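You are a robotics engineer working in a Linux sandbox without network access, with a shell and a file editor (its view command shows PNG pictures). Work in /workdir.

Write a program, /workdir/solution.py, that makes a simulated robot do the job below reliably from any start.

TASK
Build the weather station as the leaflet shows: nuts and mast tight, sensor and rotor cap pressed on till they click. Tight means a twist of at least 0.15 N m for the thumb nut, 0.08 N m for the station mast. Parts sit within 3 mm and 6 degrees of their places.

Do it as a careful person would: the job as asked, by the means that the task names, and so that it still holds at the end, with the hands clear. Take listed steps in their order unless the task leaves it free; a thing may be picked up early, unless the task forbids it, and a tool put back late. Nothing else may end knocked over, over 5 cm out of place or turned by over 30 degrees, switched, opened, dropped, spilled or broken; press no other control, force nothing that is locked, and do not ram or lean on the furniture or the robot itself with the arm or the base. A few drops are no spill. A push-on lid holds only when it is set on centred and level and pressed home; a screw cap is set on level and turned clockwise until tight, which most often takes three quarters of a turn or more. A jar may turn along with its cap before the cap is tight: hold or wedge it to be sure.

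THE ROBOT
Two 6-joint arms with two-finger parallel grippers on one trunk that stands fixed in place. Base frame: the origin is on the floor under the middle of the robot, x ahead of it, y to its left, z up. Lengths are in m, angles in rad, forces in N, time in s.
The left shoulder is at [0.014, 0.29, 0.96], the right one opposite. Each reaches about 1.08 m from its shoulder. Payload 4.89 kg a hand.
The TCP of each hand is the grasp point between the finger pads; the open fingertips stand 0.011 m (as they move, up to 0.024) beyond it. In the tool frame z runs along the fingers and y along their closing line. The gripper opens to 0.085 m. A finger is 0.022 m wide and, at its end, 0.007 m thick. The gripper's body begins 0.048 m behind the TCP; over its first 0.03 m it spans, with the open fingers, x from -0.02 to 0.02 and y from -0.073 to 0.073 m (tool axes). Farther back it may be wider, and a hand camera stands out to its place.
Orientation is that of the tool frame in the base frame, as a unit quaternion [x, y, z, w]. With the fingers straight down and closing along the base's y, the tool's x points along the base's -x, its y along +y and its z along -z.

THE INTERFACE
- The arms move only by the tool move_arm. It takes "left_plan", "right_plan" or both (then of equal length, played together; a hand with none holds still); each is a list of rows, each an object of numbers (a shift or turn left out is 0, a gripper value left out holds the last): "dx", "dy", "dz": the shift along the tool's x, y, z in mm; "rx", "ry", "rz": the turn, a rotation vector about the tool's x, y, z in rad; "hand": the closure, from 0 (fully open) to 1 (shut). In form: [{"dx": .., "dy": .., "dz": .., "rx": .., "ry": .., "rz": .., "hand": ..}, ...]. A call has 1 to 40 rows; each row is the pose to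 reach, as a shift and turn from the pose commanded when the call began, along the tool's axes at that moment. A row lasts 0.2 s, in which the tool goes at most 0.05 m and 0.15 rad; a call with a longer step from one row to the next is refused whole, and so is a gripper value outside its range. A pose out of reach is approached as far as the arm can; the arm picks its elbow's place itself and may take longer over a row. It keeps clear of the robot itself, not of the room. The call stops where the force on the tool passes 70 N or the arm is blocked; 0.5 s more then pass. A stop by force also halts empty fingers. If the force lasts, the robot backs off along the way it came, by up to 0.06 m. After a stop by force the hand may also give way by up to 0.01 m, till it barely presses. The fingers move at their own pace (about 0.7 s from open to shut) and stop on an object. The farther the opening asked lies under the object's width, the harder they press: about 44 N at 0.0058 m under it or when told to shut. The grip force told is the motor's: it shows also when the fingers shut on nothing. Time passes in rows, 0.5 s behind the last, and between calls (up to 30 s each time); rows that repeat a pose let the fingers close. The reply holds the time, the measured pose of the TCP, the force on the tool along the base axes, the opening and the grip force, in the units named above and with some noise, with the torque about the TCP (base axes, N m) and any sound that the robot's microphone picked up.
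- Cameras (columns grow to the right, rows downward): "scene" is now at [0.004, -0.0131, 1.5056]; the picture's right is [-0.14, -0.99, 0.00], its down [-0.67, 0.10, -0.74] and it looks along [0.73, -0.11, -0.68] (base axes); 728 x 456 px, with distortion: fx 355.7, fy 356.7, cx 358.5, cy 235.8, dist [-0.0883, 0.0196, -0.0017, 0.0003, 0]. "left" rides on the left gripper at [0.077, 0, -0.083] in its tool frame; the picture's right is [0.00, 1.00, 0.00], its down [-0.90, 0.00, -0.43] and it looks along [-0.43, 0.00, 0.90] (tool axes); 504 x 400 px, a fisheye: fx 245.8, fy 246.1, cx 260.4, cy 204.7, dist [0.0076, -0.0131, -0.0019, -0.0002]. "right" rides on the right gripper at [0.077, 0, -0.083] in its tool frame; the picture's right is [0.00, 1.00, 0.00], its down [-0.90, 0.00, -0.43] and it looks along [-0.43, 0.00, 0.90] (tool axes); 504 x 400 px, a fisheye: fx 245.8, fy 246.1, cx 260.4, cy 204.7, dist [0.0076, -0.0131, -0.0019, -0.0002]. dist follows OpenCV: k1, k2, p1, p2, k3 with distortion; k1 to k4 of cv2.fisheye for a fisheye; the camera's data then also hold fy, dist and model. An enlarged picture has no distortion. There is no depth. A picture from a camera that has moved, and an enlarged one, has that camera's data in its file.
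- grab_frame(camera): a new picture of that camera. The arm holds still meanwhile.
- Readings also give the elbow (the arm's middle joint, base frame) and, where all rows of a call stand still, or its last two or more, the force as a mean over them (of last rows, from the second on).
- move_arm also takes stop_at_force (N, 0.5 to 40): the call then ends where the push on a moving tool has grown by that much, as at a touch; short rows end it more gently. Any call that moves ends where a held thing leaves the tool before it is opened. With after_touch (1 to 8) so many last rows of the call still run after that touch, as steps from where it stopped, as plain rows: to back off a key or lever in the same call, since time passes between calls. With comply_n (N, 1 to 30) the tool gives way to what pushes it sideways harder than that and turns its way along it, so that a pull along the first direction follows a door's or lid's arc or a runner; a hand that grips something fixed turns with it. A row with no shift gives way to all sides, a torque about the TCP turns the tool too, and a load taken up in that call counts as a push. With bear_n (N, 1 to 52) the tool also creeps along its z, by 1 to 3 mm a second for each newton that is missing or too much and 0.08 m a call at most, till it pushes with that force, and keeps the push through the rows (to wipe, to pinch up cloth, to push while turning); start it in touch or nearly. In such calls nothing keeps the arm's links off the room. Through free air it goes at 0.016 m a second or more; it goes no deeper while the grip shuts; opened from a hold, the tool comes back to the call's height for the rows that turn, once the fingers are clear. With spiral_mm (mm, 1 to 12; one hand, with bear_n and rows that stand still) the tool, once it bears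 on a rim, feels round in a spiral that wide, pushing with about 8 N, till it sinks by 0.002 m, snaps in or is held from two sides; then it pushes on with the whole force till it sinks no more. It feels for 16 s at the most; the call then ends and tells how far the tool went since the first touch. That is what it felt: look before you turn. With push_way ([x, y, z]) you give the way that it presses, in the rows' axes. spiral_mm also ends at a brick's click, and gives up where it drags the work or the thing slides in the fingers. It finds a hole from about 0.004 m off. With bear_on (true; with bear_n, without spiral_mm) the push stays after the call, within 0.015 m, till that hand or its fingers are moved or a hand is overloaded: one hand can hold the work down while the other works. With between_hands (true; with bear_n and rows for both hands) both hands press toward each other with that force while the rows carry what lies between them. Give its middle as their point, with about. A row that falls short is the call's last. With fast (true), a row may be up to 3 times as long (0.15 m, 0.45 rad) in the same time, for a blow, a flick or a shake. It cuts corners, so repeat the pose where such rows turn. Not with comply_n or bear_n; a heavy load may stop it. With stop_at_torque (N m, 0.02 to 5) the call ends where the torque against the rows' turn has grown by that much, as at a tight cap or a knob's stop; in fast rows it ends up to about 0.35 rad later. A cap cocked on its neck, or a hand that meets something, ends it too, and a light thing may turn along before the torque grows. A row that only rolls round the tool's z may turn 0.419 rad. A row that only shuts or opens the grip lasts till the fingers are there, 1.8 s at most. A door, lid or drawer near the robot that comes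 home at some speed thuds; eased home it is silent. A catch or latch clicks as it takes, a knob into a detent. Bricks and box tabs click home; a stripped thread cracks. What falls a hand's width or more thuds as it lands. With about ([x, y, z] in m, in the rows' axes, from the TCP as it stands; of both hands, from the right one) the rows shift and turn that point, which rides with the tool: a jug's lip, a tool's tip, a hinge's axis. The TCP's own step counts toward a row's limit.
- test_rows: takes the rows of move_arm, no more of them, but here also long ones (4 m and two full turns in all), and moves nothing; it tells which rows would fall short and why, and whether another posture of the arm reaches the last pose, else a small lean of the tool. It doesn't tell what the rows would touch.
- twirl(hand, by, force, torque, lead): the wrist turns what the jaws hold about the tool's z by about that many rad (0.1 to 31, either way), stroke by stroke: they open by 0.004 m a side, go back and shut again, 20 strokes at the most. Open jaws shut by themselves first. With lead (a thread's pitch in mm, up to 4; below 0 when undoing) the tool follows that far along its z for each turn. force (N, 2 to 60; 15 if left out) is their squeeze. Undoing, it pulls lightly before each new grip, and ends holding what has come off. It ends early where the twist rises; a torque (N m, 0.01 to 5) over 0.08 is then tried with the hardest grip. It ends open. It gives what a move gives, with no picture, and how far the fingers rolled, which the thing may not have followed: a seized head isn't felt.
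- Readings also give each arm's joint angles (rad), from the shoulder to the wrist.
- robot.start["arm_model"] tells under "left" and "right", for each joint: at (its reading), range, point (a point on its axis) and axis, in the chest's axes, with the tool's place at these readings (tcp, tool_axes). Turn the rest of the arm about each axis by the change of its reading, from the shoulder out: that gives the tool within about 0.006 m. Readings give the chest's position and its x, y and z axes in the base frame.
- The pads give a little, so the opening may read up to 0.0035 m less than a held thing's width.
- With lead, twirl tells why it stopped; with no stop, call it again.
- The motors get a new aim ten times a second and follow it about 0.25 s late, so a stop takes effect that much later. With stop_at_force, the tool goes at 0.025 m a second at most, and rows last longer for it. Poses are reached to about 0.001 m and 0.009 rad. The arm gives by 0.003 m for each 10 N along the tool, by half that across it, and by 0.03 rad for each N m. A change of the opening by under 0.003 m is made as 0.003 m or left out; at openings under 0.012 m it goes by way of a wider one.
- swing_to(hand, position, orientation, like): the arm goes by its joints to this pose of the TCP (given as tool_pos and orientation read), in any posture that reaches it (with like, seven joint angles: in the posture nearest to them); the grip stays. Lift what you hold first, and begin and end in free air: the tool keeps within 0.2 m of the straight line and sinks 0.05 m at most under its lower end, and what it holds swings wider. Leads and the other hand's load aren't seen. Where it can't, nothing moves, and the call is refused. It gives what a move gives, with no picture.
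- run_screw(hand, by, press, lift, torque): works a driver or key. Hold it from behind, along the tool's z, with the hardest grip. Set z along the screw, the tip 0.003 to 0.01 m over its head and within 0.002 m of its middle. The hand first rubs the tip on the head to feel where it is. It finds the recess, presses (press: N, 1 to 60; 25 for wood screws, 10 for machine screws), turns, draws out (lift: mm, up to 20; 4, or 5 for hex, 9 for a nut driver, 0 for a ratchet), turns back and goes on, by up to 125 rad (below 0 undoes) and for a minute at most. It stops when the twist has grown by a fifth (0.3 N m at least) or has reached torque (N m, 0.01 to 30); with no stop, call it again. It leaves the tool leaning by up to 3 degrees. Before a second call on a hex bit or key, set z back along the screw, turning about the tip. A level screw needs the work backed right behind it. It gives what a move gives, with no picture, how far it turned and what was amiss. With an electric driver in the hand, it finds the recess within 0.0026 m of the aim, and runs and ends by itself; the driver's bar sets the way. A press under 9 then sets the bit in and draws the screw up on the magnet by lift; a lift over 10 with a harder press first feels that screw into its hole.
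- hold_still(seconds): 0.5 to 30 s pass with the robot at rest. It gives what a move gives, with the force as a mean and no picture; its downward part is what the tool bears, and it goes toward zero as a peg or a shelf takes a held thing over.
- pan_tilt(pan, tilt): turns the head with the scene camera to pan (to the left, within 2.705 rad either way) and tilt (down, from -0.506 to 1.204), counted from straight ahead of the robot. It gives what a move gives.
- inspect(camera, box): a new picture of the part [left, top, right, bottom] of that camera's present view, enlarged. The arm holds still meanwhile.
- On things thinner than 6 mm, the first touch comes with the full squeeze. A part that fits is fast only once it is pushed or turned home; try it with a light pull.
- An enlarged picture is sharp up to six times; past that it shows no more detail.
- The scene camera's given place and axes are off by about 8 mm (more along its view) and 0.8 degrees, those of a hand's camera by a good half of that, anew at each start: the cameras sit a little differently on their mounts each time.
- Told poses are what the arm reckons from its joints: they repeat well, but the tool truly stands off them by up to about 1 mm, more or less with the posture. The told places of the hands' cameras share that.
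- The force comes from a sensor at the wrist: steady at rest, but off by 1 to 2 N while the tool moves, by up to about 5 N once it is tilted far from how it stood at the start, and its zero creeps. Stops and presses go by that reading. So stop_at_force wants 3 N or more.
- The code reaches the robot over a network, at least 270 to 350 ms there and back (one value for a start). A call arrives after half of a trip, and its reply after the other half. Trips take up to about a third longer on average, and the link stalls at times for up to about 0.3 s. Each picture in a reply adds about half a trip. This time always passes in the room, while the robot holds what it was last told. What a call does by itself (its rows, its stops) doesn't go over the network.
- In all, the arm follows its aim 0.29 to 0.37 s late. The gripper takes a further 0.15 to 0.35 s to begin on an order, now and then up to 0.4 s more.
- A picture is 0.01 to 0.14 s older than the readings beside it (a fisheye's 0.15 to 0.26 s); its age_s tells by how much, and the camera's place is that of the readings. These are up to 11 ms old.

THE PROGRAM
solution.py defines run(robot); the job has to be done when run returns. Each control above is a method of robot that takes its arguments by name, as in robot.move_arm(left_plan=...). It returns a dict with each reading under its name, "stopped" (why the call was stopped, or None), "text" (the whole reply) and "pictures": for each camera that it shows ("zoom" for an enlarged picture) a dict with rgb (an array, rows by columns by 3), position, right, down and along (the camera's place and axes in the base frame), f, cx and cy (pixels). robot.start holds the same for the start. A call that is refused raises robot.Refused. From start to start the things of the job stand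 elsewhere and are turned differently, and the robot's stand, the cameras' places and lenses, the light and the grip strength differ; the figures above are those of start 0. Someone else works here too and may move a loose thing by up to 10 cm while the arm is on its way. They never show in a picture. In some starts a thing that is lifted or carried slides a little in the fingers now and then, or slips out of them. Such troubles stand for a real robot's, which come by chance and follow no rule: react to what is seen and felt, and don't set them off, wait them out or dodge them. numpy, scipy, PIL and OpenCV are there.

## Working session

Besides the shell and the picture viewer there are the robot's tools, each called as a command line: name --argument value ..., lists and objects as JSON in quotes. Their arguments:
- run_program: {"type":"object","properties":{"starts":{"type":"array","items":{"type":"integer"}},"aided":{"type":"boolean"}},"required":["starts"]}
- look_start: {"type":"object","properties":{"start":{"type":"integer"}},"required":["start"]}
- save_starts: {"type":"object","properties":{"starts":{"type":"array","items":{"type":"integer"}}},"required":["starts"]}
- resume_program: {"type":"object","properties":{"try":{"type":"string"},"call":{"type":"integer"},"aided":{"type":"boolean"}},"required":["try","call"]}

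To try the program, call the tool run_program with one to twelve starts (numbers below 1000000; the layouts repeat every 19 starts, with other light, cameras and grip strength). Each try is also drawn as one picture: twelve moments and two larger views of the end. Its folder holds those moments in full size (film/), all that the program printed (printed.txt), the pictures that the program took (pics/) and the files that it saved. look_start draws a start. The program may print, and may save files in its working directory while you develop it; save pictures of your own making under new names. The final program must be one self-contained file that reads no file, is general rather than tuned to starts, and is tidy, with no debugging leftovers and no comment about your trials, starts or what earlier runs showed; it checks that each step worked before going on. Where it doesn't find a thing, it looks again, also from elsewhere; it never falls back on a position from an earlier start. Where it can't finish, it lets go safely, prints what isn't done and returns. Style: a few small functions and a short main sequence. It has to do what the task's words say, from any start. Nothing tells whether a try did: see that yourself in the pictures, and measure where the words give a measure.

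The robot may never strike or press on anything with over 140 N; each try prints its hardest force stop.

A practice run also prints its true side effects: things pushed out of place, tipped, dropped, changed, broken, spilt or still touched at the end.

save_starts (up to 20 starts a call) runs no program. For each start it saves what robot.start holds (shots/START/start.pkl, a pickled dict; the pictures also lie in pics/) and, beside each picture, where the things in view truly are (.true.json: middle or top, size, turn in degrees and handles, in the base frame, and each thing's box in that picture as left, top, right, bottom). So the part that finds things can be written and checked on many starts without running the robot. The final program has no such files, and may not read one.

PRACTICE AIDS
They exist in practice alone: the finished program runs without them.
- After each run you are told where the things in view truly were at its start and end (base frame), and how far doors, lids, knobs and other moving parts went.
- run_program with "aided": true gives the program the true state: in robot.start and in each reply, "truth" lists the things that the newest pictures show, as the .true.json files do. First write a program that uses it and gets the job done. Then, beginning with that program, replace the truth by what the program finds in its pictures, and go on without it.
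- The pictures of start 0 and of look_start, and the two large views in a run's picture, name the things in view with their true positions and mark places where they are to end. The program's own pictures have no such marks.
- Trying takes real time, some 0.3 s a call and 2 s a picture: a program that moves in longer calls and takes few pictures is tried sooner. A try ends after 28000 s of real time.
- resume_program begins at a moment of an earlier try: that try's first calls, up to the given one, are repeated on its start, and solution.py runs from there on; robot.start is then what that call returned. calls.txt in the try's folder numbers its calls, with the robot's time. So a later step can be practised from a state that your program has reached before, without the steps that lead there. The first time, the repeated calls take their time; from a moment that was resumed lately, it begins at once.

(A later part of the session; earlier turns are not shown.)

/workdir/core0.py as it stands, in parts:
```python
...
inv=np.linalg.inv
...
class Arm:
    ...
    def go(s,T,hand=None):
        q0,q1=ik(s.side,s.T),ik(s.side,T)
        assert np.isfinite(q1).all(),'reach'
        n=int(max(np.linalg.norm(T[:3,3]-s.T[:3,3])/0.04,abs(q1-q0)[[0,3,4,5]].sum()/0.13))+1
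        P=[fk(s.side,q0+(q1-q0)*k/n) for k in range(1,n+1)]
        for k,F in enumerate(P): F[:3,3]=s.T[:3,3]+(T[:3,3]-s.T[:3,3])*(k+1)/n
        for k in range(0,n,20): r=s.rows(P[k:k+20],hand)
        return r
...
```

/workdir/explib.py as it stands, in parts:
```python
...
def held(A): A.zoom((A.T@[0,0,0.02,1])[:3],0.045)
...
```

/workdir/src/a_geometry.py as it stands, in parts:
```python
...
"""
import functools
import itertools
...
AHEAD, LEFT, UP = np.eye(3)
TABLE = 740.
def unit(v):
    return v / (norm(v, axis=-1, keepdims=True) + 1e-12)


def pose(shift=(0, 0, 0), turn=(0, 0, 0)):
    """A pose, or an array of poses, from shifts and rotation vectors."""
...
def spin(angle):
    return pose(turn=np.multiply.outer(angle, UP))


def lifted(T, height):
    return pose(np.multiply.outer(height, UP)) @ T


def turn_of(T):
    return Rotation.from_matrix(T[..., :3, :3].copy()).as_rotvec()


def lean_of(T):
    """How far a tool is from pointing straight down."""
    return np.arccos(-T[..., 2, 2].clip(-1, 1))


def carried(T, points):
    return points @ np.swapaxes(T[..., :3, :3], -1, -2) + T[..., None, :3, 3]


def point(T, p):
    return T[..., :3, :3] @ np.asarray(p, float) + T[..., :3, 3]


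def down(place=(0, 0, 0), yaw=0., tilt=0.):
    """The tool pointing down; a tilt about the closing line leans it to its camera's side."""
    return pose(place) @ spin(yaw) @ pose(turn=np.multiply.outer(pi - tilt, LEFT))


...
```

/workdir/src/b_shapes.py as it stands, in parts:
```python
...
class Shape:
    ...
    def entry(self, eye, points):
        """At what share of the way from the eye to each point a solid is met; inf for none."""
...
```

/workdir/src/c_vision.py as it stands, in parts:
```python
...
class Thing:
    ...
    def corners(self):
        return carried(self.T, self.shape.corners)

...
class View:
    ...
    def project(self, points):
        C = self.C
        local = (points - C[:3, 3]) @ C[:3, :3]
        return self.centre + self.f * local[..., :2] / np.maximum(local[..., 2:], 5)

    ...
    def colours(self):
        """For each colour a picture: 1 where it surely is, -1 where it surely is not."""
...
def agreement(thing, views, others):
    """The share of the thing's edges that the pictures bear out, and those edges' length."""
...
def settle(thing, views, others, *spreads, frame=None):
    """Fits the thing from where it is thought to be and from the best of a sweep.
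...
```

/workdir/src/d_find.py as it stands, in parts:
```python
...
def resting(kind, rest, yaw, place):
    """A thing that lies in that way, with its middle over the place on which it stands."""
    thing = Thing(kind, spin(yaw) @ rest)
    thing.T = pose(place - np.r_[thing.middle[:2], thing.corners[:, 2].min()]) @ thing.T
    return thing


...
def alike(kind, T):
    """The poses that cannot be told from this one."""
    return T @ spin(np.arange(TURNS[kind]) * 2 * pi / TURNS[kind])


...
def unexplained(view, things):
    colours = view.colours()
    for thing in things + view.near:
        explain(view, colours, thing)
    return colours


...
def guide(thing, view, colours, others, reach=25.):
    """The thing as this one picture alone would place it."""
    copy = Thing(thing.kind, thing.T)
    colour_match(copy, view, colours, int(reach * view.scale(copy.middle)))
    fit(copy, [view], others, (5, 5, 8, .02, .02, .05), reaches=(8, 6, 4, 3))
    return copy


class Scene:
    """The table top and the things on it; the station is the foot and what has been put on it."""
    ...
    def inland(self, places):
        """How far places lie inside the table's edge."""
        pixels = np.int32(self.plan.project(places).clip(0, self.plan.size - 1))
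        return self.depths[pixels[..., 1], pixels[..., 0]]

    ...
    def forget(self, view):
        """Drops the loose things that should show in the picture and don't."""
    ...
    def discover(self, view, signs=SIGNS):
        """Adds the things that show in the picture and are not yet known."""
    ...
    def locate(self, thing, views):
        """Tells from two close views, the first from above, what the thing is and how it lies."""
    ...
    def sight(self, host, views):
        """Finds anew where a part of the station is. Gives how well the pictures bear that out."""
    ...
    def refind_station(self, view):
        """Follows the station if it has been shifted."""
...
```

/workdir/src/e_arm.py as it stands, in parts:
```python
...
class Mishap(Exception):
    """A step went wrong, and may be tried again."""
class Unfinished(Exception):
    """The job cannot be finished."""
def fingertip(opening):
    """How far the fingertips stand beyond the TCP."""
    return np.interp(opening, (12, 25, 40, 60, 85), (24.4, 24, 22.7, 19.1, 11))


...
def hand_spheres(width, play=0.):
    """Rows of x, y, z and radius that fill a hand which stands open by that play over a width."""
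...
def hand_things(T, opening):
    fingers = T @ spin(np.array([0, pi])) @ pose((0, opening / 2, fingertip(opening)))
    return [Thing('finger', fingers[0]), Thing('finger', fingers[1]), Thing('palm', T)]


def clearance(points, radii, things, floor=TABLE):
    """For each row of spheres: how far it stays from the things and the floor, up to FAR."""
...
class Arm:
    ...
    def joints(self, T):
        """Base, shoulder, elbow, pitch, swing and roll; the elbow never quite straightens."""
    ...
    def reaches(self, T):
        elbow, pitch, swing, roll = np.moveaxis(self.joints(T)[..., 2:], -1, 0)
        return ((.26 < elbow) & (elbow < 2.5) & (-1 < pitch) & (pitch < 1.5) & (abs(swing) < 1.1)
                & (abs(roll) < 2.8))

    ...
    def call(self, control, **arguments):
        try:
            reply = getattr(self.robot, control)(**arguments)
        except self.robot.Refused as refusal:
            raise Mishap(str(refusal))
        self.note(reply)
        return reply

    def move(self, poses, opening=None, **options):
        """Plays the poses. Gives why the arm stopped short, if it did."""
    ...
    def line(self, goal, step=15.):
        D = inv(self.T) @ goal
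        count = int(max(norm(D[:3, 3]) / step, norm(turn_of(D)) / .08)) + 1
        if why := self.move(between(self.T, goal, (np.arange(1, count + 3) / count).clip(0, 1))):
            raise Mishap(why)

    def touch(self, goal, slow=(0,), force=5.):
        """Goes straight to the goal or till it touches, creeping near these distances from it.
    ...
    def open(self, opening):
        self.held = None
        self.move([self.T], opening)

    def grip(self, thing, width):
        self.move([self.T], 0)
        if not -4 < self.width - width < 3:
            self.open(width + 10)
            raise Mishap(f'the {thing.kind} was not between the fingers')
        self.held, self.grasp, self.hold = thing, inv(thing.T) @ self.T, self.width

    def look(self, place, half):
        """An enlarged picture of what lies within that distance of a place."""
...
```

```bash
cd /workdir && cat > src/f_plan.py <<'E'


# ---------------------------------------------------------------- planning

def site(centre, width, cost=0., turn=UPRIGHT):
    """A place to grip: the fingers close on that centre along the turned y axis."""
    return pose(centre) @ turn, width, cost


SITES = dict(
    foot=[site((0, 0, 48.5), 42.3)],
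    sensor=[site((0, 0, 17), 16)],
    spacer=[site((0, 0, 7.5), 15), site((0, 0, 11.5), 15, .6)],
    louvre=[site((x, 0, 4.3), 53.9, abs(x) / 25) for x in (0, -20, 20, -42, 42)],
    nut=[site((0, 0, 8), 26)],
    mast=[site((0, 0, 74), 5.6), site((0, 0, 38), 20, 1)],
    vane=[*[site((0, 0, 8), 19.8, abs(a), spin(a)) for a in (0, -.5, .5)],
          site((0, 0, 9), 17.5, 1, ROLLED), site((-24, 0, 9), 6.4, 1, ROLLED)],
    collar=[site((0, 0, 8), 17.8), site((0, 0, 12.5), 17.8, .6)],
    hub=[site((0, 0, 7.5), 49.6, 0, spin(a)) for a in np.arange(8) * pi / 12],
    cup=[site((3.5, 0, 4), 11), site((43, -1.3, 4), 32, .5, ROLLED),
         *[site((43, 1, 4), 32, 2 * abs(a), pose(turn=a * LEFT) @ ROLLED) for a in (0, -.6, .6)]],
    cap=[site((0, 0, 4.8), 25.6)])
SITES['roof'] = SITES['louvre']
# Where on the pad that centre may lie: how far to its side, and how far behind its tip.
PADS = (0, 2.5), (0, 5), (0, 8), (0, 12), (0, 17), (-7, 4), (7, 4)
PLAY, REACH = 10., 835.


@functools.cache
def grasps(kind):
    """The ways to hold a thing: the tool's poses in its frame, their widths and their costs."""
    found = []
    tilts = pose(turn=np.outer(np.arange(0, 2 * pi, pi / 12), LEFT))[:, None]
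    for (frame, width, cost), (x, depth) in itertools.product(SITES[kind], PADS):
        G = frame @ tilts @ spin(np.array([0, pi][:1 + (TURNS[kind] < 3)]))
        G = (G @ pose((x, 0, depth - fingertip(width)))).reshape(-1, 4, 4)
        spheres = hand_spheres(width, PLAY)
        gap = clearance(carried(G, spheres[:, :3]), spheres[:, 3], [Thing(kind, UPRIGHT)], -1e3)
        found += [(g, width, cost + 5 / depth + abs(x) / 14) for g in G[gap > 2]]
    return tuple(map(np.array, zip(*found)))


def efforts(arm, T, widths, things, steepest, play=PLAY, rise=35., askew=.28):
    """What it costs to come down to tool poses, a row of them to each width; inf where none can."""
    lean, slope = lean_of(T), abs(T[..., 2, 1])
    fine = (lean < steepest) & (slope < askew)
    fine[fine] = arm.reaches(T[fine]) & arm.reaches(lifted(T[fine], rise))
    cost = np.where(fine, 2 * lean + 4 * slope, np.inf)
    cost[fine] += .05 * arm.joints(T[fine])[:, 5] ** 2
    for width, height in itertools.product(set(widths), (0, 7, rise)):
        chosen = np.isfinite(cost) & (widths == width)[:, None]
        if chosen.any():
            gap = arm.gaps(lifted(T[chosen], height), hand_spheres(width, play), things)
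            cost[chosen] += np.where(gap > .4, 1 / gap.clip(.4, 7), np.inf)
    return cost


class Options:
    """For each way to hold a thing that has one of these poses: the best tool pose and its cost."""

    def __init__(self, arm, kind, poses, things, steepest, wanted=True, **limits):
        G, self.widths, own = grasps(kind)
        wanted = np.broadcast_to(wanted, len(G))
        T, cost = poses @ G[:, None], np.full((len(G), len(poses)), np.inf)
        cost[wanted] = efforts(arm, T[wanted], self.widths[wanted], things, steepest, **limits)
        self.arm, self.G, self.cost = arm, G, cost.min(1) + own / 2
        self.T, self.possible = T[np.arange(len(G)), cost.argmin(1)], np.isfinite(self.cost)


def pick_options(arm, thing):
    return Options(arm, thing.kind, alike(thing.kind, thing.T), arm.scene.things(but=thing), 1.1)


def best_pair(picks, places):
    """Of options to pick and to place, arm by arm: the best pick, its place, and which grasp."""
    totals = [pick.cost + place.cost for pick, place in zip(picks, places)]
    k = np.argmin([total.min() for total in totals])
    return (picks[k], places[k], totals[k].argmin()) if np.isfinite(totals[k].min()) else None


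def stretch(arms, places):
    """How far places lie beyond what all of these arms reach from above."""
    return np.max([norm(places[..., :2] - arm.base[:2], axis=-1) - REACH for arm in arms], 0).clip(0)


def free_spots(arms, thing, count):
    """Places on the table with room for the thing, clear of the station, within easy reach."""
    scene = arms[0].scene
    places = box(np.arange(560, 1000, 15), np.arange(-600, 600, 15), [TABLE])
    room = np.min([other.distance(places + 5 * UP) for other in scene.things(but=thing)]
                  + [scene.inland(places) - 20, norm((places - scene.site)[:, :2], axis=1) - 115], 0)
    cost = ((thing.shape.radius + 35 - room).clip(0) / 10 + stretch(arms, places) / 50
            + norm(places - thing.middle, axis=1) / 500)
    cost[room < thing.shape.radius * .8 + 8] += 100
    spots = []
    for _ in range(count):
        spots.append(places[cost.argmin()])
        cost[norm(places - spots[-1], axis=1) < 50] = np.inf
    return spots


def plan_relay(arms, thing, picks, users):
    """How to set a thing down on a free spot that its users reach, upright if that can be done."""
    kind, things = thing.kind, arms[0].scene.things(but=thing)
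    for spot, rest in itertools.product(free_spots(users, thing, 3), RESTS[kind]):
        poses = np.array([resting(kind, rest, yaw, spot + 5 * UP).T
                          for yaw in np.arange(0, 2 * pi, pi / 6)])
        if TURNS[kind] > 2 and rest is LYING:
            poses = np.concatenate([poses, poses @ spin(pi)])
        places = [Options(pick.arm, kind, poses, things, 1.1, pick.possible) for pick in picks]
        if plan := best_pair(picks, places):
            return plan


def plan_handover(arms, thing, pick, place):
    """Two grasps that leave each other room, and where in the air the hands can meet with them."""
    pairs, G, widths = [], pick.G, pick.widths
    for j in [j for j in np.argsort(place.cost)[:8] if place.possible[j]]:
        taker = hand_things(G[j], widths[j] + PLAY)
        for width in set(widths[pick.possible]):
            givers = np.flatnonzero(pick.possible & (widths == width))
            spheres = hand_spheres(width, PLAY)
            gaps = clearance(carried(G[givers], spheres[:, :3]), spheres[:, 3], taker, -1e3)
            pairs += [(pick.cost[i] + place.cost[j] + 30 / gap, i, j)
                      for i, gap in zip(givers, gaps) if gap > 4]
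    spots = np.array(free_spots(arms, thing, 8)) + 80 * UP
    for _, i, j in sorted(pairs)[:20]:
        mean, apart = unit(G[i, :3, 2] + G[j, :3, 2]), unit(G[j, :3, 2] - G[i, :3, 2])
        upright = np.eye(4)
        upright[:3, :3] = np.cross(apart, -mean), apart, -mean
        turns = spin(np.array([-.5, 0, .5]) + pi * (pick.arm.side < 0))[:, None]
        poses = (pose(spots) @ turns @ upright @ pose(-thing.shape.middle)).reshape(-1, 4, 4)
        cost = sum(efforts(arm, (poses @ G[k])[None], widths[[k]], arm.scene.things(but=thing), 1.3,
                           rise=50, askew=1)[0] for arm, k in ((pick.arm, i), (place.arm, j)))
        if np.isfinite(cost.min()):
            return i, j, poses[cost.argmin()]


def plan_site(arms, foot):
    """A pose for the foot that both arms reach from above, and the parts that lie there."""
    scene = arms[0].scene
    if stretch(arms, foot.middle) == 0:
        return foot.T, []
    x, y, turn = box(np.arange(640, 880, 12), np.arange(-240, 240, 12), np.arange(-6, 6) * pi / 12).T
    poses = pose(np.c_[x, y, 0 * x + TABLE]) @ spin(turn + turn_of(foot.T)[2])
    rims = carried(poses, box(np.linspace(-80, 80, 5), np.linspace(-60, 60, 4), [5]))
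    free = (scene.inland(rims).min(1) > 12) & (clearance(rims, 0, scene.fixtures, 0) > 12)
    poses, parts = poses[free], [thing for thing in scene.loose if thing is not foot]
    if not len(poses):
        return foot.T, []
    gaps = np.array([(abs(carried(inv(poses), part.corners[::len(part.corners) // 30 + 1])[..., :2])
                      - (80, 60)).max(2).min(1) for part in parts])
    cost = ((gaps < 18).sum(0) + ((30 - gaps) / 60).clip(0, .2).sum(0) + abs(turn[free]) / 3
            + stretch(arms, poses[:, :3, 3]) / 8 + norm(poses[:, :3, 3] - foot.middle, axis=1) / 300)
    best = cost.argmin()
    return poses[best], [part for part, gap in zip(parts, gaps[:, best]) if gap < 18]
E
cat > src/g_hands.py <<'E'


# ---------------------------------------------------------------- looking round

def nearest(arms, place):
    return min(arms, key=lambda arm: norm(arm.base - place))


def observe(arms, place, distance=300., half=125., slant=0., like=None):
    """Looks at a place and brings the scene up to date with what shows there."""
    arm = nearest(arms, place)
    view = arm.view(place, distance, half, slant, like)
    arm.scene.forget(view)
    arm.scene.discover(view)
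    return view


def calibrate(arm):
    """Learns how the camera sits on the hand, from views of a large part from all round."""
    large = [thing for thing in arm.scene.loose if thing.kind in ('foot', 'louvre', 'roof')]
    for thing in 2 * sorted(large, key=lambda thing: norm(thing.middle - arm.base))[:2]:
        others, arm.camera.error = arm.scene.things(but=thing), np.eye(4)
        views = [arm.view(thing.middle, distance + thing.shape.radius, thing.shape.radius + 20,
                          slant, down(yaw=yaw + .3 * arm.side))
                 for distance, slant, yaw in ((330, 0, -1.6), (130, .5, -2.4), (130, .5, -.8),
                                              (130, .5, .8), (130, .5, 2.4), (330, 0, 1.6))]
        guides = [guide(thing, view, unexplained(view, others), others) for view in views]
        fit(thing, views, others, (8, 8, 3, .03, .03, .08), reaches=(4, 6, 4, 3, 3, 3),
            guides=guides, camera=arm.camera)
        if min(agreement(thing, [view], others)[0] for view in views) > .4:
            return
    raise Unfinished(f'the {arm.name} camera could not be calibrated')


def survey(arms):
    """Finds the table, the boards and the parts on it."""
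    scene = arms[0].scene

    def pictures(places, distance, half):
        return [nearest(arms, place).view(place, distance, half) for place in places]

    def chart(views):
        scene.chart(views)
        for colour, view in itertools.product(('green', 'blue', 'white'), views[:3]):
            scene.discover(view, [colour])
    wide = pictures(box([850], (200, -150, -500), [TABLE]), 560, 270)
    chart(wide)
    tiles = []
    for arm, ys in zip(arms[::-1], ((-720, -460, -200), (60, 320))):
        calibrate(arm)
        tiles += pictures([np.array([x, y, TABLE]) for k, y in enumerate(ys)
                           for x in (700, 960)[::(-1) ** k]], 420, 165)
    chart(wide + tiles)
    for view in tiles:
        scene.discover(view)


def examine(arms, thing):
    """Looks closely at where a thing was seen. Gives what is there now, and the views of it."""
    scene, place = arms[0].scene, thing.middle
    top = observe(arms, place)
    there = [t for t in scene.loose if t.kind == thing.kind and norm(t.middle - place) < 130]
    if not there:
        return None, []
    thing, arm = min(there, key=lambda t: norm(t.middle - place)), nearest(arms, place)
    radius, slant = thing.shape.radius, np.arccos(unit(top.eye - thing.middle)[2]) + .5
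    views = [top, arm.view(thing.middle, 160 + radius, radius + 25, slant, arm.T)]
    return scene.locate(thing, views), views


def search(arms, kind):
    """Looks over the table bit by bit, and yields before each look."""
    scene = arms[0].scene
    focus = scene.last_seen.get(kind, np.array([800., -150, TABLE]))
    for shift, slant, yaw in ((0, 0, 0), (100, .45, 1.5), (50, .45, -1.5)):
        places = box(np.arange(680, 1200, 200) - shift / 2, np.arange(-900, 700, 200) + shift, [TABLE])
        for place in sorted(places[scene.inland(places) > 0], key=lambda p: norm(p - focus)):
            yield
            with contextlib.suppress(Mishap):
                observe(arms, place, 380, 150, slant, down(yaw=yaw) if slant else None)
        scene.upset.add(kind)
    yield


def find(arms, kind):
    """A loose part of that kind, with close views of it; one that lies on the station comes first."""
    scene = arms[0].scene

    def urgency(thing):
        away = 0 if scene.site is None else norm((thing.middle - scene.site)[:2])
        return min(thing.credit, .9) - away / 2000 + (away < 75)
    for _ in search(arms, kind):
        for thing in sorted([t for t in scene.loose if t.kind == kind], key=urgency, reverse=True):
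            if thing in scene.loose:
                scene.last_seen[kind] = thing.middle
                found, views = examine(arms, thing)
                if found and found.kind == kind:
                    return found, views
    raise Unfinished(f'no {kind} is to be found')


# ---------------------------------------------------------------- handling parts

def take(pick, k, thing, views):
    """Grips the thing in the k-th way, after a last look from just above it, and lifts it."""
    arm, scene, width = pick.arm, pick.arm.scene, pick.widths[k]
    grasp = inv(thing.T) @ pick.T[k]
    arm.go(lifted(pick.T[k], 35), width + PLAY)
    view = arm.look(thing.middle, thing.shape.radius + 25)
    scene.forget(view)
    if thing not in scene.loose:
        raise Mishap(f'the {thing.kind} is no longer there')
    views = [old for old in views if old.camera is arm.camera] + [view]
    settle(thing, views, scene.things(), (1, 1, 1, .001, .001, .01))
    arm.line(lifted(thing.T @ grasp, 25))
    if arm.touch(thing.T @ grasp) > 3:
        raise Mishap(f'the fingers met something beside the {thing.kind}')
    scene.loose.remove(thing)
    arm.grip(thing, width)
    arm.line(lifted(arm.T, 25), 10)


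def check_grasp(arm, *spreads):
    """Looks at how the held part sits between the fingers. Gives that picture."""
    view = arm.look(arm.held.middle - 8 * UP, max(arm.held.shape.radius + 12, 42))
    part = view.near[-1]
    spreads = spreads or ((.15, .5, 2.5, .004, .015, .02), (2, .5, 3, .01, .15, .03))
    if settle(part, [view], [], *spreads, frame=arm.T @ pose(15 * UP)) > .25:
        arm.grasp, arm.held.T = inv(part.T) @ arm.T, part.T
    return view


def let_go(arm, rise=35.):
    arm.open(min(arm.width + 8, WIDEST))
    arm.line(lifted(arm.T, rise))


def set_down(arm, T):
    """Sets the held thing on the table at about that pose of its own."""
    thing = arm.held
    arm.go(lifted(T @ arm.grasp, 30))
    check_grasp(arm)
    goal = T @ arm.grasp
    arm.line(lifted(goal, 15))
    arm.touch(lifted(goal, -9), slow=(3, 6))
    arm.scene.loose.append(thing)
    let_go(arm)


def relay(arms, thing, views, users):
    """Moves a part to where it is easier to take; if it is hemmed in, its nearest neighbour."""
    picks = [pick_options(arm, thing) for arm in arms]
    if not any(pick.possible.any() for pick in picks):
        neighbours = [t for t in arms[0].scene.loose if t is not thing and t.kind != 'foot']
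        thing, views = examine(arms, min(neighbours, key=lambda t: t.distance(thing.corners).min()))
        picks = [pick_options(arm, thing) for arm in arms if thing]
    if not thing or not (plan := plan_relay(arms, thing, picks, users)):
        raise Mishap('a part lies where it cannot be taken')
    pick, place, k = plan
    take(pick, k, thing, views)
    set_down(pick.arm, place.T[k] @ inv(place.G[k]))


def hand_over(giver, taker, meeting, grasp, width):
    thing = giver.held
    giver.go(meeting @ giver.grasp)
    check_grasp(giver, (.3, .3, .5, .02, .05, .02), (2, .5, 3, .1, .2, .1))
    taker.go(thing.T @ grasp @ pose(-40 * UP), width + PLAY)
    seen = Thing(thing.kind, thing.T)
    view = taker.look(thing.middle, thing.shape.radius + 15)
    if settle(seen, [view], [], (1, 1, 1, .02, .02, .02), (2, 2, 2, .1, .1, .1)) < .25:
        seen.T = thing.T
    taker.line(seen.T @ grasp @ pose(-25 * UP))
    try:
        if taker.touch(seen.T @ grasp) > 3:
            raise Mishap(f'the fingers missed the offered {thing.kind}')
        taker.grip(seen, width)
    except Mishap:
        taker.line(taker.T @ pose(-50 * UP))
        raise
    seen.credit = thing.credit
    giver.open(giver.width + PLAY)
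    giver.line(giver.T @ pose(-50 * UP))
    giver.go(giver.home)
    check_grasp(taker, (1.5, .5, 1.5, .004, .06, .004))


def put_aside(arm):
    """Sets down whatever the hand holds, so that it can be taken anew."""
    thing = arm.held
    for spot, rest in itertools.product(free_spots([arm], thing, 3), RESTS[thing.kind]):
        poses = np.array([resting(thing.kind, rest, yaw, spot + 5 * UP).T
                          for yaw in np.arange(0, 2 * pi, pi / 6)])
        poses = np.concatenate([alike(thing.kind, T) for T in poses])
        cost = efforts(arm, (poses @ arm.grasp)[None], np.array([arm.width]), arm.scene.things(), 1.1)
        if np.isfinite(cost.min()):
            return set_down(arm, poses[cost.argmin()])
    arm.go(down(spot + 100 * UP))
    arm.touch(lifted(arm.T, -100))
    arm.scene.upset.add(thing.kind)
    arm.scene.last_seen[thing.kind] = spot
    let_go(arm)


def persist(arms, action, *arguments, tries=8):
    """Does a step. After a mishap it frees the hands, looks at the station and tries again."""
    scene = arms[0].scene
    for attempt in range(tries):
        try:
            for arm in arms:
                if arm.held:
                    put_aside(arm)
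            if attempt and scene.station:
                place = scene.site + 50 * UP
                view = nearest(arms, place).view(place, 380, 190)
                scene.refind_station(view)
                scene.forget(view)
                scene.discover(view)
            return action(arms, *arguments)
        except Mishap as mishap:
            reason = str(mishap)
            print(f'Trying again: {reason}.')
    raise Unfinished(reason)
E
cat > src/h_job.py <<'E'


# ---------------------------------------------------------------- the job

# A part goes on its host at an offset. It first meets its pin so high over its seat, and stays
# proud by so much till it is pressed or screwed home, or slides down the rest by itself.
Step = collections.namedtuple('Step', 'kind host offset entry proud')


def on_rods(kind, height, proud=0.):
    return [Step(kind, 'foot', pose((x, 0, height)), 125 - height, proud) for x in (-ROD_X, ROD_X)]


STEPS = [
    Step('sensor', 'foot', pose(50 * UP), 8, 1.3),
    *on_rods('spacer', 50, 8), Step('louvre', 'foot', pose(55 * UP), 59, 0),
    *on_rods('spacer', 69), Step('louvre', 'foot', pose(74 * UP), 40, 0),
    *on_rods('spacer', 88), Step('roof', 'foot', pose(93 * UP), 21, 0),
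    *on_rods('nut', 107, 5.4),
    Step('mast', 'roof', pose(14 * UP), 12, 4),
    Step('vane', 'mast', pose(51.5 * UP), 69.5, 0),
    Step('collar', 'mast', pose(69 * UP), 52, 0),
    Step('hub', 'mast', pose(87 * UP), 34, 0),
    *[Step('cup', 'hub', third @ pose((SOCKET_X, 0, 15.6)), 13, 0) for third in THIRDS],
    Step('cap', 'hub', pose(26 * UP), 8, 1.5)]


def host_of(scene, step):
    return next(thing for thing in scene.station if thing.kind == step.host)


def seat_of(scene, step):
    return host_of(scene, step).T @ step.offset


def hover_of(step):
    """How high over its seat a part is clear of its pin."""
    return step.entry + (22 if step.kind in ('louvre', 'roof') else 12)


def seat_limits(step):
    """The poses in which the part is let go, and what the tool may do there."""
    steepest = .06 if step.kind in ('nut', 'mast') else .55
    return steepest, dict(play=8, rise=hover_of(step), askew=.06)


def seat_poses(scene, step):
    return alike(step.kind, lifted(seat_of(scene, step), step.proud * (step.kind == 'spacer')))


def label_side(foot, view):
    """The foot's pose with its lettering toward -y, as the leaflet shows it."""
    green = view.colours()['green']
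    strip = box(np.arange(-50, 50), np.arange(-54, -34), [14])

    def plain(T):
        return cv2.remap(green, np.float32(view.project(carried(T, strip)))[None], None, 0).mean()
    return min(alike('foot', foot.T), key=plain)


def stand_foot(arms):
    """Stands the foot where both hands reach it from above, and makes it the station."""
    scene = arms[0].scene
    for _ in range(4):
        foot, views = find(arms, 'foot')
        T, in_the_way = plan_site(arms, foot)
        scene.site = T[:3, 3]
        if norm(T - foot.T) < 25:
            break
        for thing in in_the_way:
            thing, views = examine(arms, thing)
            if thing:
                relay(arms, thing, views, [nearest(arms, thing.middle)])
        if not in_the_way:
            picks = [pick_options(arm, foot) for arm in arms]
            places = [Options(arm, 'foot', alike('foot', lifted(T, 5)), scene.things(but=foot), .5)
                      for arm in arms]
            if not (plan := best_pair(picks, places)):
                break
            take(plan[0], plan[2], foot, views)
            set_down(plan[0].arm, plan[1].T[plan[2]] @ inv(plan[1].G[plan[2]]))
    else:
        foot, views = find(arms, 'foot')
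    foot.T, scene.site = label_side(foot, views[0]), foot.T[:3, 3]
    scene.loose.remove(foot)
    scene.station.append(foot)


def bring(arms, step):
    """Gets the step's part into a hand that can set it on its seat. Gives that arm.

    Gives none if the part is found to sit there already.
    """
    scene, (steepest, limits) = arms[0].scene, seat_limits(step)
    for _ in range(4):
        thing, views = find(arms, step.kind)
        if norm(thing.middle - Thing(step.kind, seat_of(scene, step)).middle) < step.proud + 3:
            scene.loose.remove(thing)
            return None
        picks = [pick_options(arm, thing) for arm in arms]
        places = [Options(arm, step.kind, seat_poses(scene, step), scene.things(but=thing),
                          steepest, **limits) for arm in arms]
        if plan := best_pair(picks, places):
            take(plan[0], plan[2], thing, views)
            return plan[0].arm
        for pick, place in zip(picks, places[::-1]):
            if TURNS[step.kind] < 3 and (plan := plan_handover(arms, thing, pick, place)):
                give, keep, meeting = plan
                take(pick, give, thing, views)
                hand_over(pick.arm, place.arm, meeting, place.G[keep], place.widths[keep])
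                return place.arm
        users = [place.arm for place in places if place.possible.any()]
        relay(arms, thing, views, arms if step.kind == 'cup' else [nearest(users or arms, thing.middle)])
    raise Mishap(f'the {step.kind} could not be brought to its seat')


def seat_goal(arm, step, like):
    """The tool's pose that has the held part on its seat; one near the present one, if like."""
    T = seat_poses(arm.scene, step) @ arm.grasp
    steepest, limits = seat_limits(step)
    cost = efforts(arm, T[None], np.array([arm.width]), arm.scene.things(), steepest + .1, **limits)[0]
    cost += like * norm(turn_of(inv(arm.T) @ T), axis=1)
    if not np.isfinite(cost.min()):
        raise Mishap(f'the {step.kind} sits badly in the fingers')
    return T[cost.argmin()]


def lower(arm, step, goal):
    """Lowers the held part onto its pin, feeling round for the hole where it is stopped."""
    proud = step.proud * (step.kind != 'spacer')
    arm.line(lifted(goal, step.entry + 4))
    for _ in range(3):
        here = lifted(arm.T, goal[2, 3] - arm.T[2, 3])
        if arm.touch(lifted(here, proud - 3), slow=(3, step.entry - proud + 3)) < 5:
            return True
        arm.move([arm.T] * 3, bear_n=9, spiral_mm=3, push_way=(-arm.T[2, :3]).tolist())
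        if arm.T[2, 3] - goal[2, 3] < proud + 1:
            return True
    return False


def is_seated(arm, part):
    """Whether the part shows on its seat. Its pose is set to what the picture shows."""
    view, seat = arm.look(part.middle, part.shape.radius + 25), part.T
    share = settle(part, [view], arm.scene.station, (.3, .3, 2, .002, .002, .02))
    return share > .25 and norm(part.T[:3, 3] - seat[:3, 3]) < 3


def mount(arms, step):
    """Brings a part and sets it on its seat. Gives the arm that did so."""
    scene, host = arms[0].scene, host_of(arms[0].scene, step)
    arm = bring(arms, step)
    for attempt in range(3 if arm else 0):
        pin = lifted(seat_of(scene, step), step.entry)[:3, 3]
        top = arm.view(pin, 210, 65, 0, seat_goal(arm, step, .05))
        if scene.sight(host, [top]) < .3:
            raise Mishap(f'the {host.kind} is not where it was')
        arm.go(lifted(seat_goal(arm, step, .3), hover_of(step)))
        scene.sight(host, [top, check_grasp(arm)])
        arm.heard, before = '', arm.T
        if lower(arm, step, seat_goal(arm, step, 5)):
            break
        arm.line(lifted(arm.T, before[2, 3] - arm.T[2, 3]), 8)
    else:
        if arm:
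            raise Mishap(f'the {step.kind} does not go on')
    part = Thing(step.kind, lifted(seat_of(scene, step), step.proud * (step.kind != 'spacer')))
    if arm:
        part.T[:2, 3] = arm.held.T[:2, 3]
        let_go(arm, hover_of(step) + 25)
        if not is_seated(arm, part):
            scene.upset.add(step.kind)
            scene.last_seen[step.kind] = part.middle
            raise Mishap(f'the {step.kind} is not on its seat')
    scene.station.append(part)


def upright_grip(arms, part, centre, width, tilts=(0,), depth=5., sweep=(0,)):
    """The arm and tool pose best suited to grip a part of the station at that height on its axis."""
    turns, tilts = box(np.arange(0, 2 * pi, pi / 12), tilts, [0]).T[:2]
    T = down(point(part.T, centre * UP), turns, tilts) @ pose((depth - fingertip(width)) * UP)
    axis, found = pose(part.T[:3, 3]), []
    for arm in arms:
        cost = sum(efforts(arm, (axis @ spin(a) @ inv(axis) @ T)[None], np.array([width]),
                           arm.scene.things(but=part), .7, play=PLAY * (width > 0))[0] for a in sweep)
        cost += .1 * norm(turn_of(inv(arm.T) @ T), axis=1) + norm(arm.T[:3, 3] - part.middle) / 500
        found.append((cost.min(), arm, T[cost.argmin()]))
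    cost, arm, T = min(found, key=lambda entry: entry[0])
    if not np.isfinite(cost):
        raise Mishap(f'the {part.kind} is out of reach')
    return arm, T


def press_home(arms, part):
    """Presses on the part's top with shut fingers, harder and harder, till it clicks."""
    if not any('snap' in arm.heard for arm in arms):
        arm, T = upright_grip(arms, part, part.shape.corners[:, 2].max(), 0, depth=0)
        arm.go(lifted(T, 15), 0)
        arm.touch(lifted(T, -5), slow=(5,))
        for force in (15, 30, 50):
            if 'snap' not in arm.heard:
                arm.move([arm.T] * 8, bear_n=force)
        arm.line(lifted(T, 50))
        if 'snap' not in arm.heard:
            raise Mishap(f'the {part.kind} did not click')


def screw_down(arms, part):
    """Twirls the nut or the mast down its thread till the twist rises."""
    frame, width, _ = SITES[part.kind][0]
    arm, T = upright_grip(arms, part, frame[2, 3], width, depth=5 if part.kind == 'nut' else 12)
    arm.go(lifted(T, 20), width + PLAY)
    arm.touch(T)
    for _ in range(5):
        why = arm.call('twirl', hand=arm.name, by=20, lead=1, torque=.22)['stopped']
        if why:
            break
    part.T = lifted(part.T, arm.T[2, 3] - T[2, 3])
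    let_go(arm, 60)
    if not ('torque asked' in str(why) or part.kind == 'mast' and 'too hard' in str(why)):
        raise Mishap(f'the {part.kind} is not tight: {why}')


def tighten(arms, mast):
    """The spindle is too thin to pass on much twist, so the mast's body gets the last turn."""
    frame, width, _ = SITES['mast'][1]
    arm, T = upright_grip(arms, mast, frame[2, 3], width, (-.55, .55), 12, (0, -.3, -.6))
    arm.go(lifted(T, 20), width + PLAY)
    arm.touch(T)
    arm.move([arm.T], 0)
    axis = pose(mast.T[:3, 3])
    why = arm.move(axis @ spin(np.linspace(-.015, -.6, 40)) @ inv(axis) @ arm.T, stop_at_torque=.15)
    let_go(arm, 110)
    if 'torque' not in str(why):
        raise Mishap('the mast is not yet tight')


FINISH = dict(sensor=[press_home], nut=[screw_down], mast=[screw_down, tighten], cap=[press_home])


def run(robot):
    scene = Scene()
    arms = left, right = [Arm(robot, name, scene) for name in ('left', 'right')]
    left.other, right.other = right, left
    try:
        persist(arms, survey, tries=3)
        persist(arms, stand_foot)
        for step in STEPS:
            for arm in arms:
                arm.heard = ''
            persist(arms, mount, step)
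            for finish in FINISH.get(step.kind, ()):
                persist(arms, finish, scene.station[-1], tries=4)
            scene.station[-1].T[2, 3] = seat_of(scene, step)[2, 3]
        print('The weather station is built.')
    except Unfinished as reason:
        left_over = ', '.join(step.kind for step in STEPS[max(len(scene.station) - 1, 0):])
        print(f'Not finished: {reason}. Not yet put on: {left_over}.')
    for arm in arms:
        with contextlib.suppress(Mishap):
            if arm.held:
                put_aside(arm)
            arm.go(arm.home)
E
sed -i 's/^import functools/import collections\nimport contextlib\nimport functools/' src/a_geometry.py; python3 -c "from lib import *"; cat src/*.py | wc
```

```text
   1686    9753   78637
```

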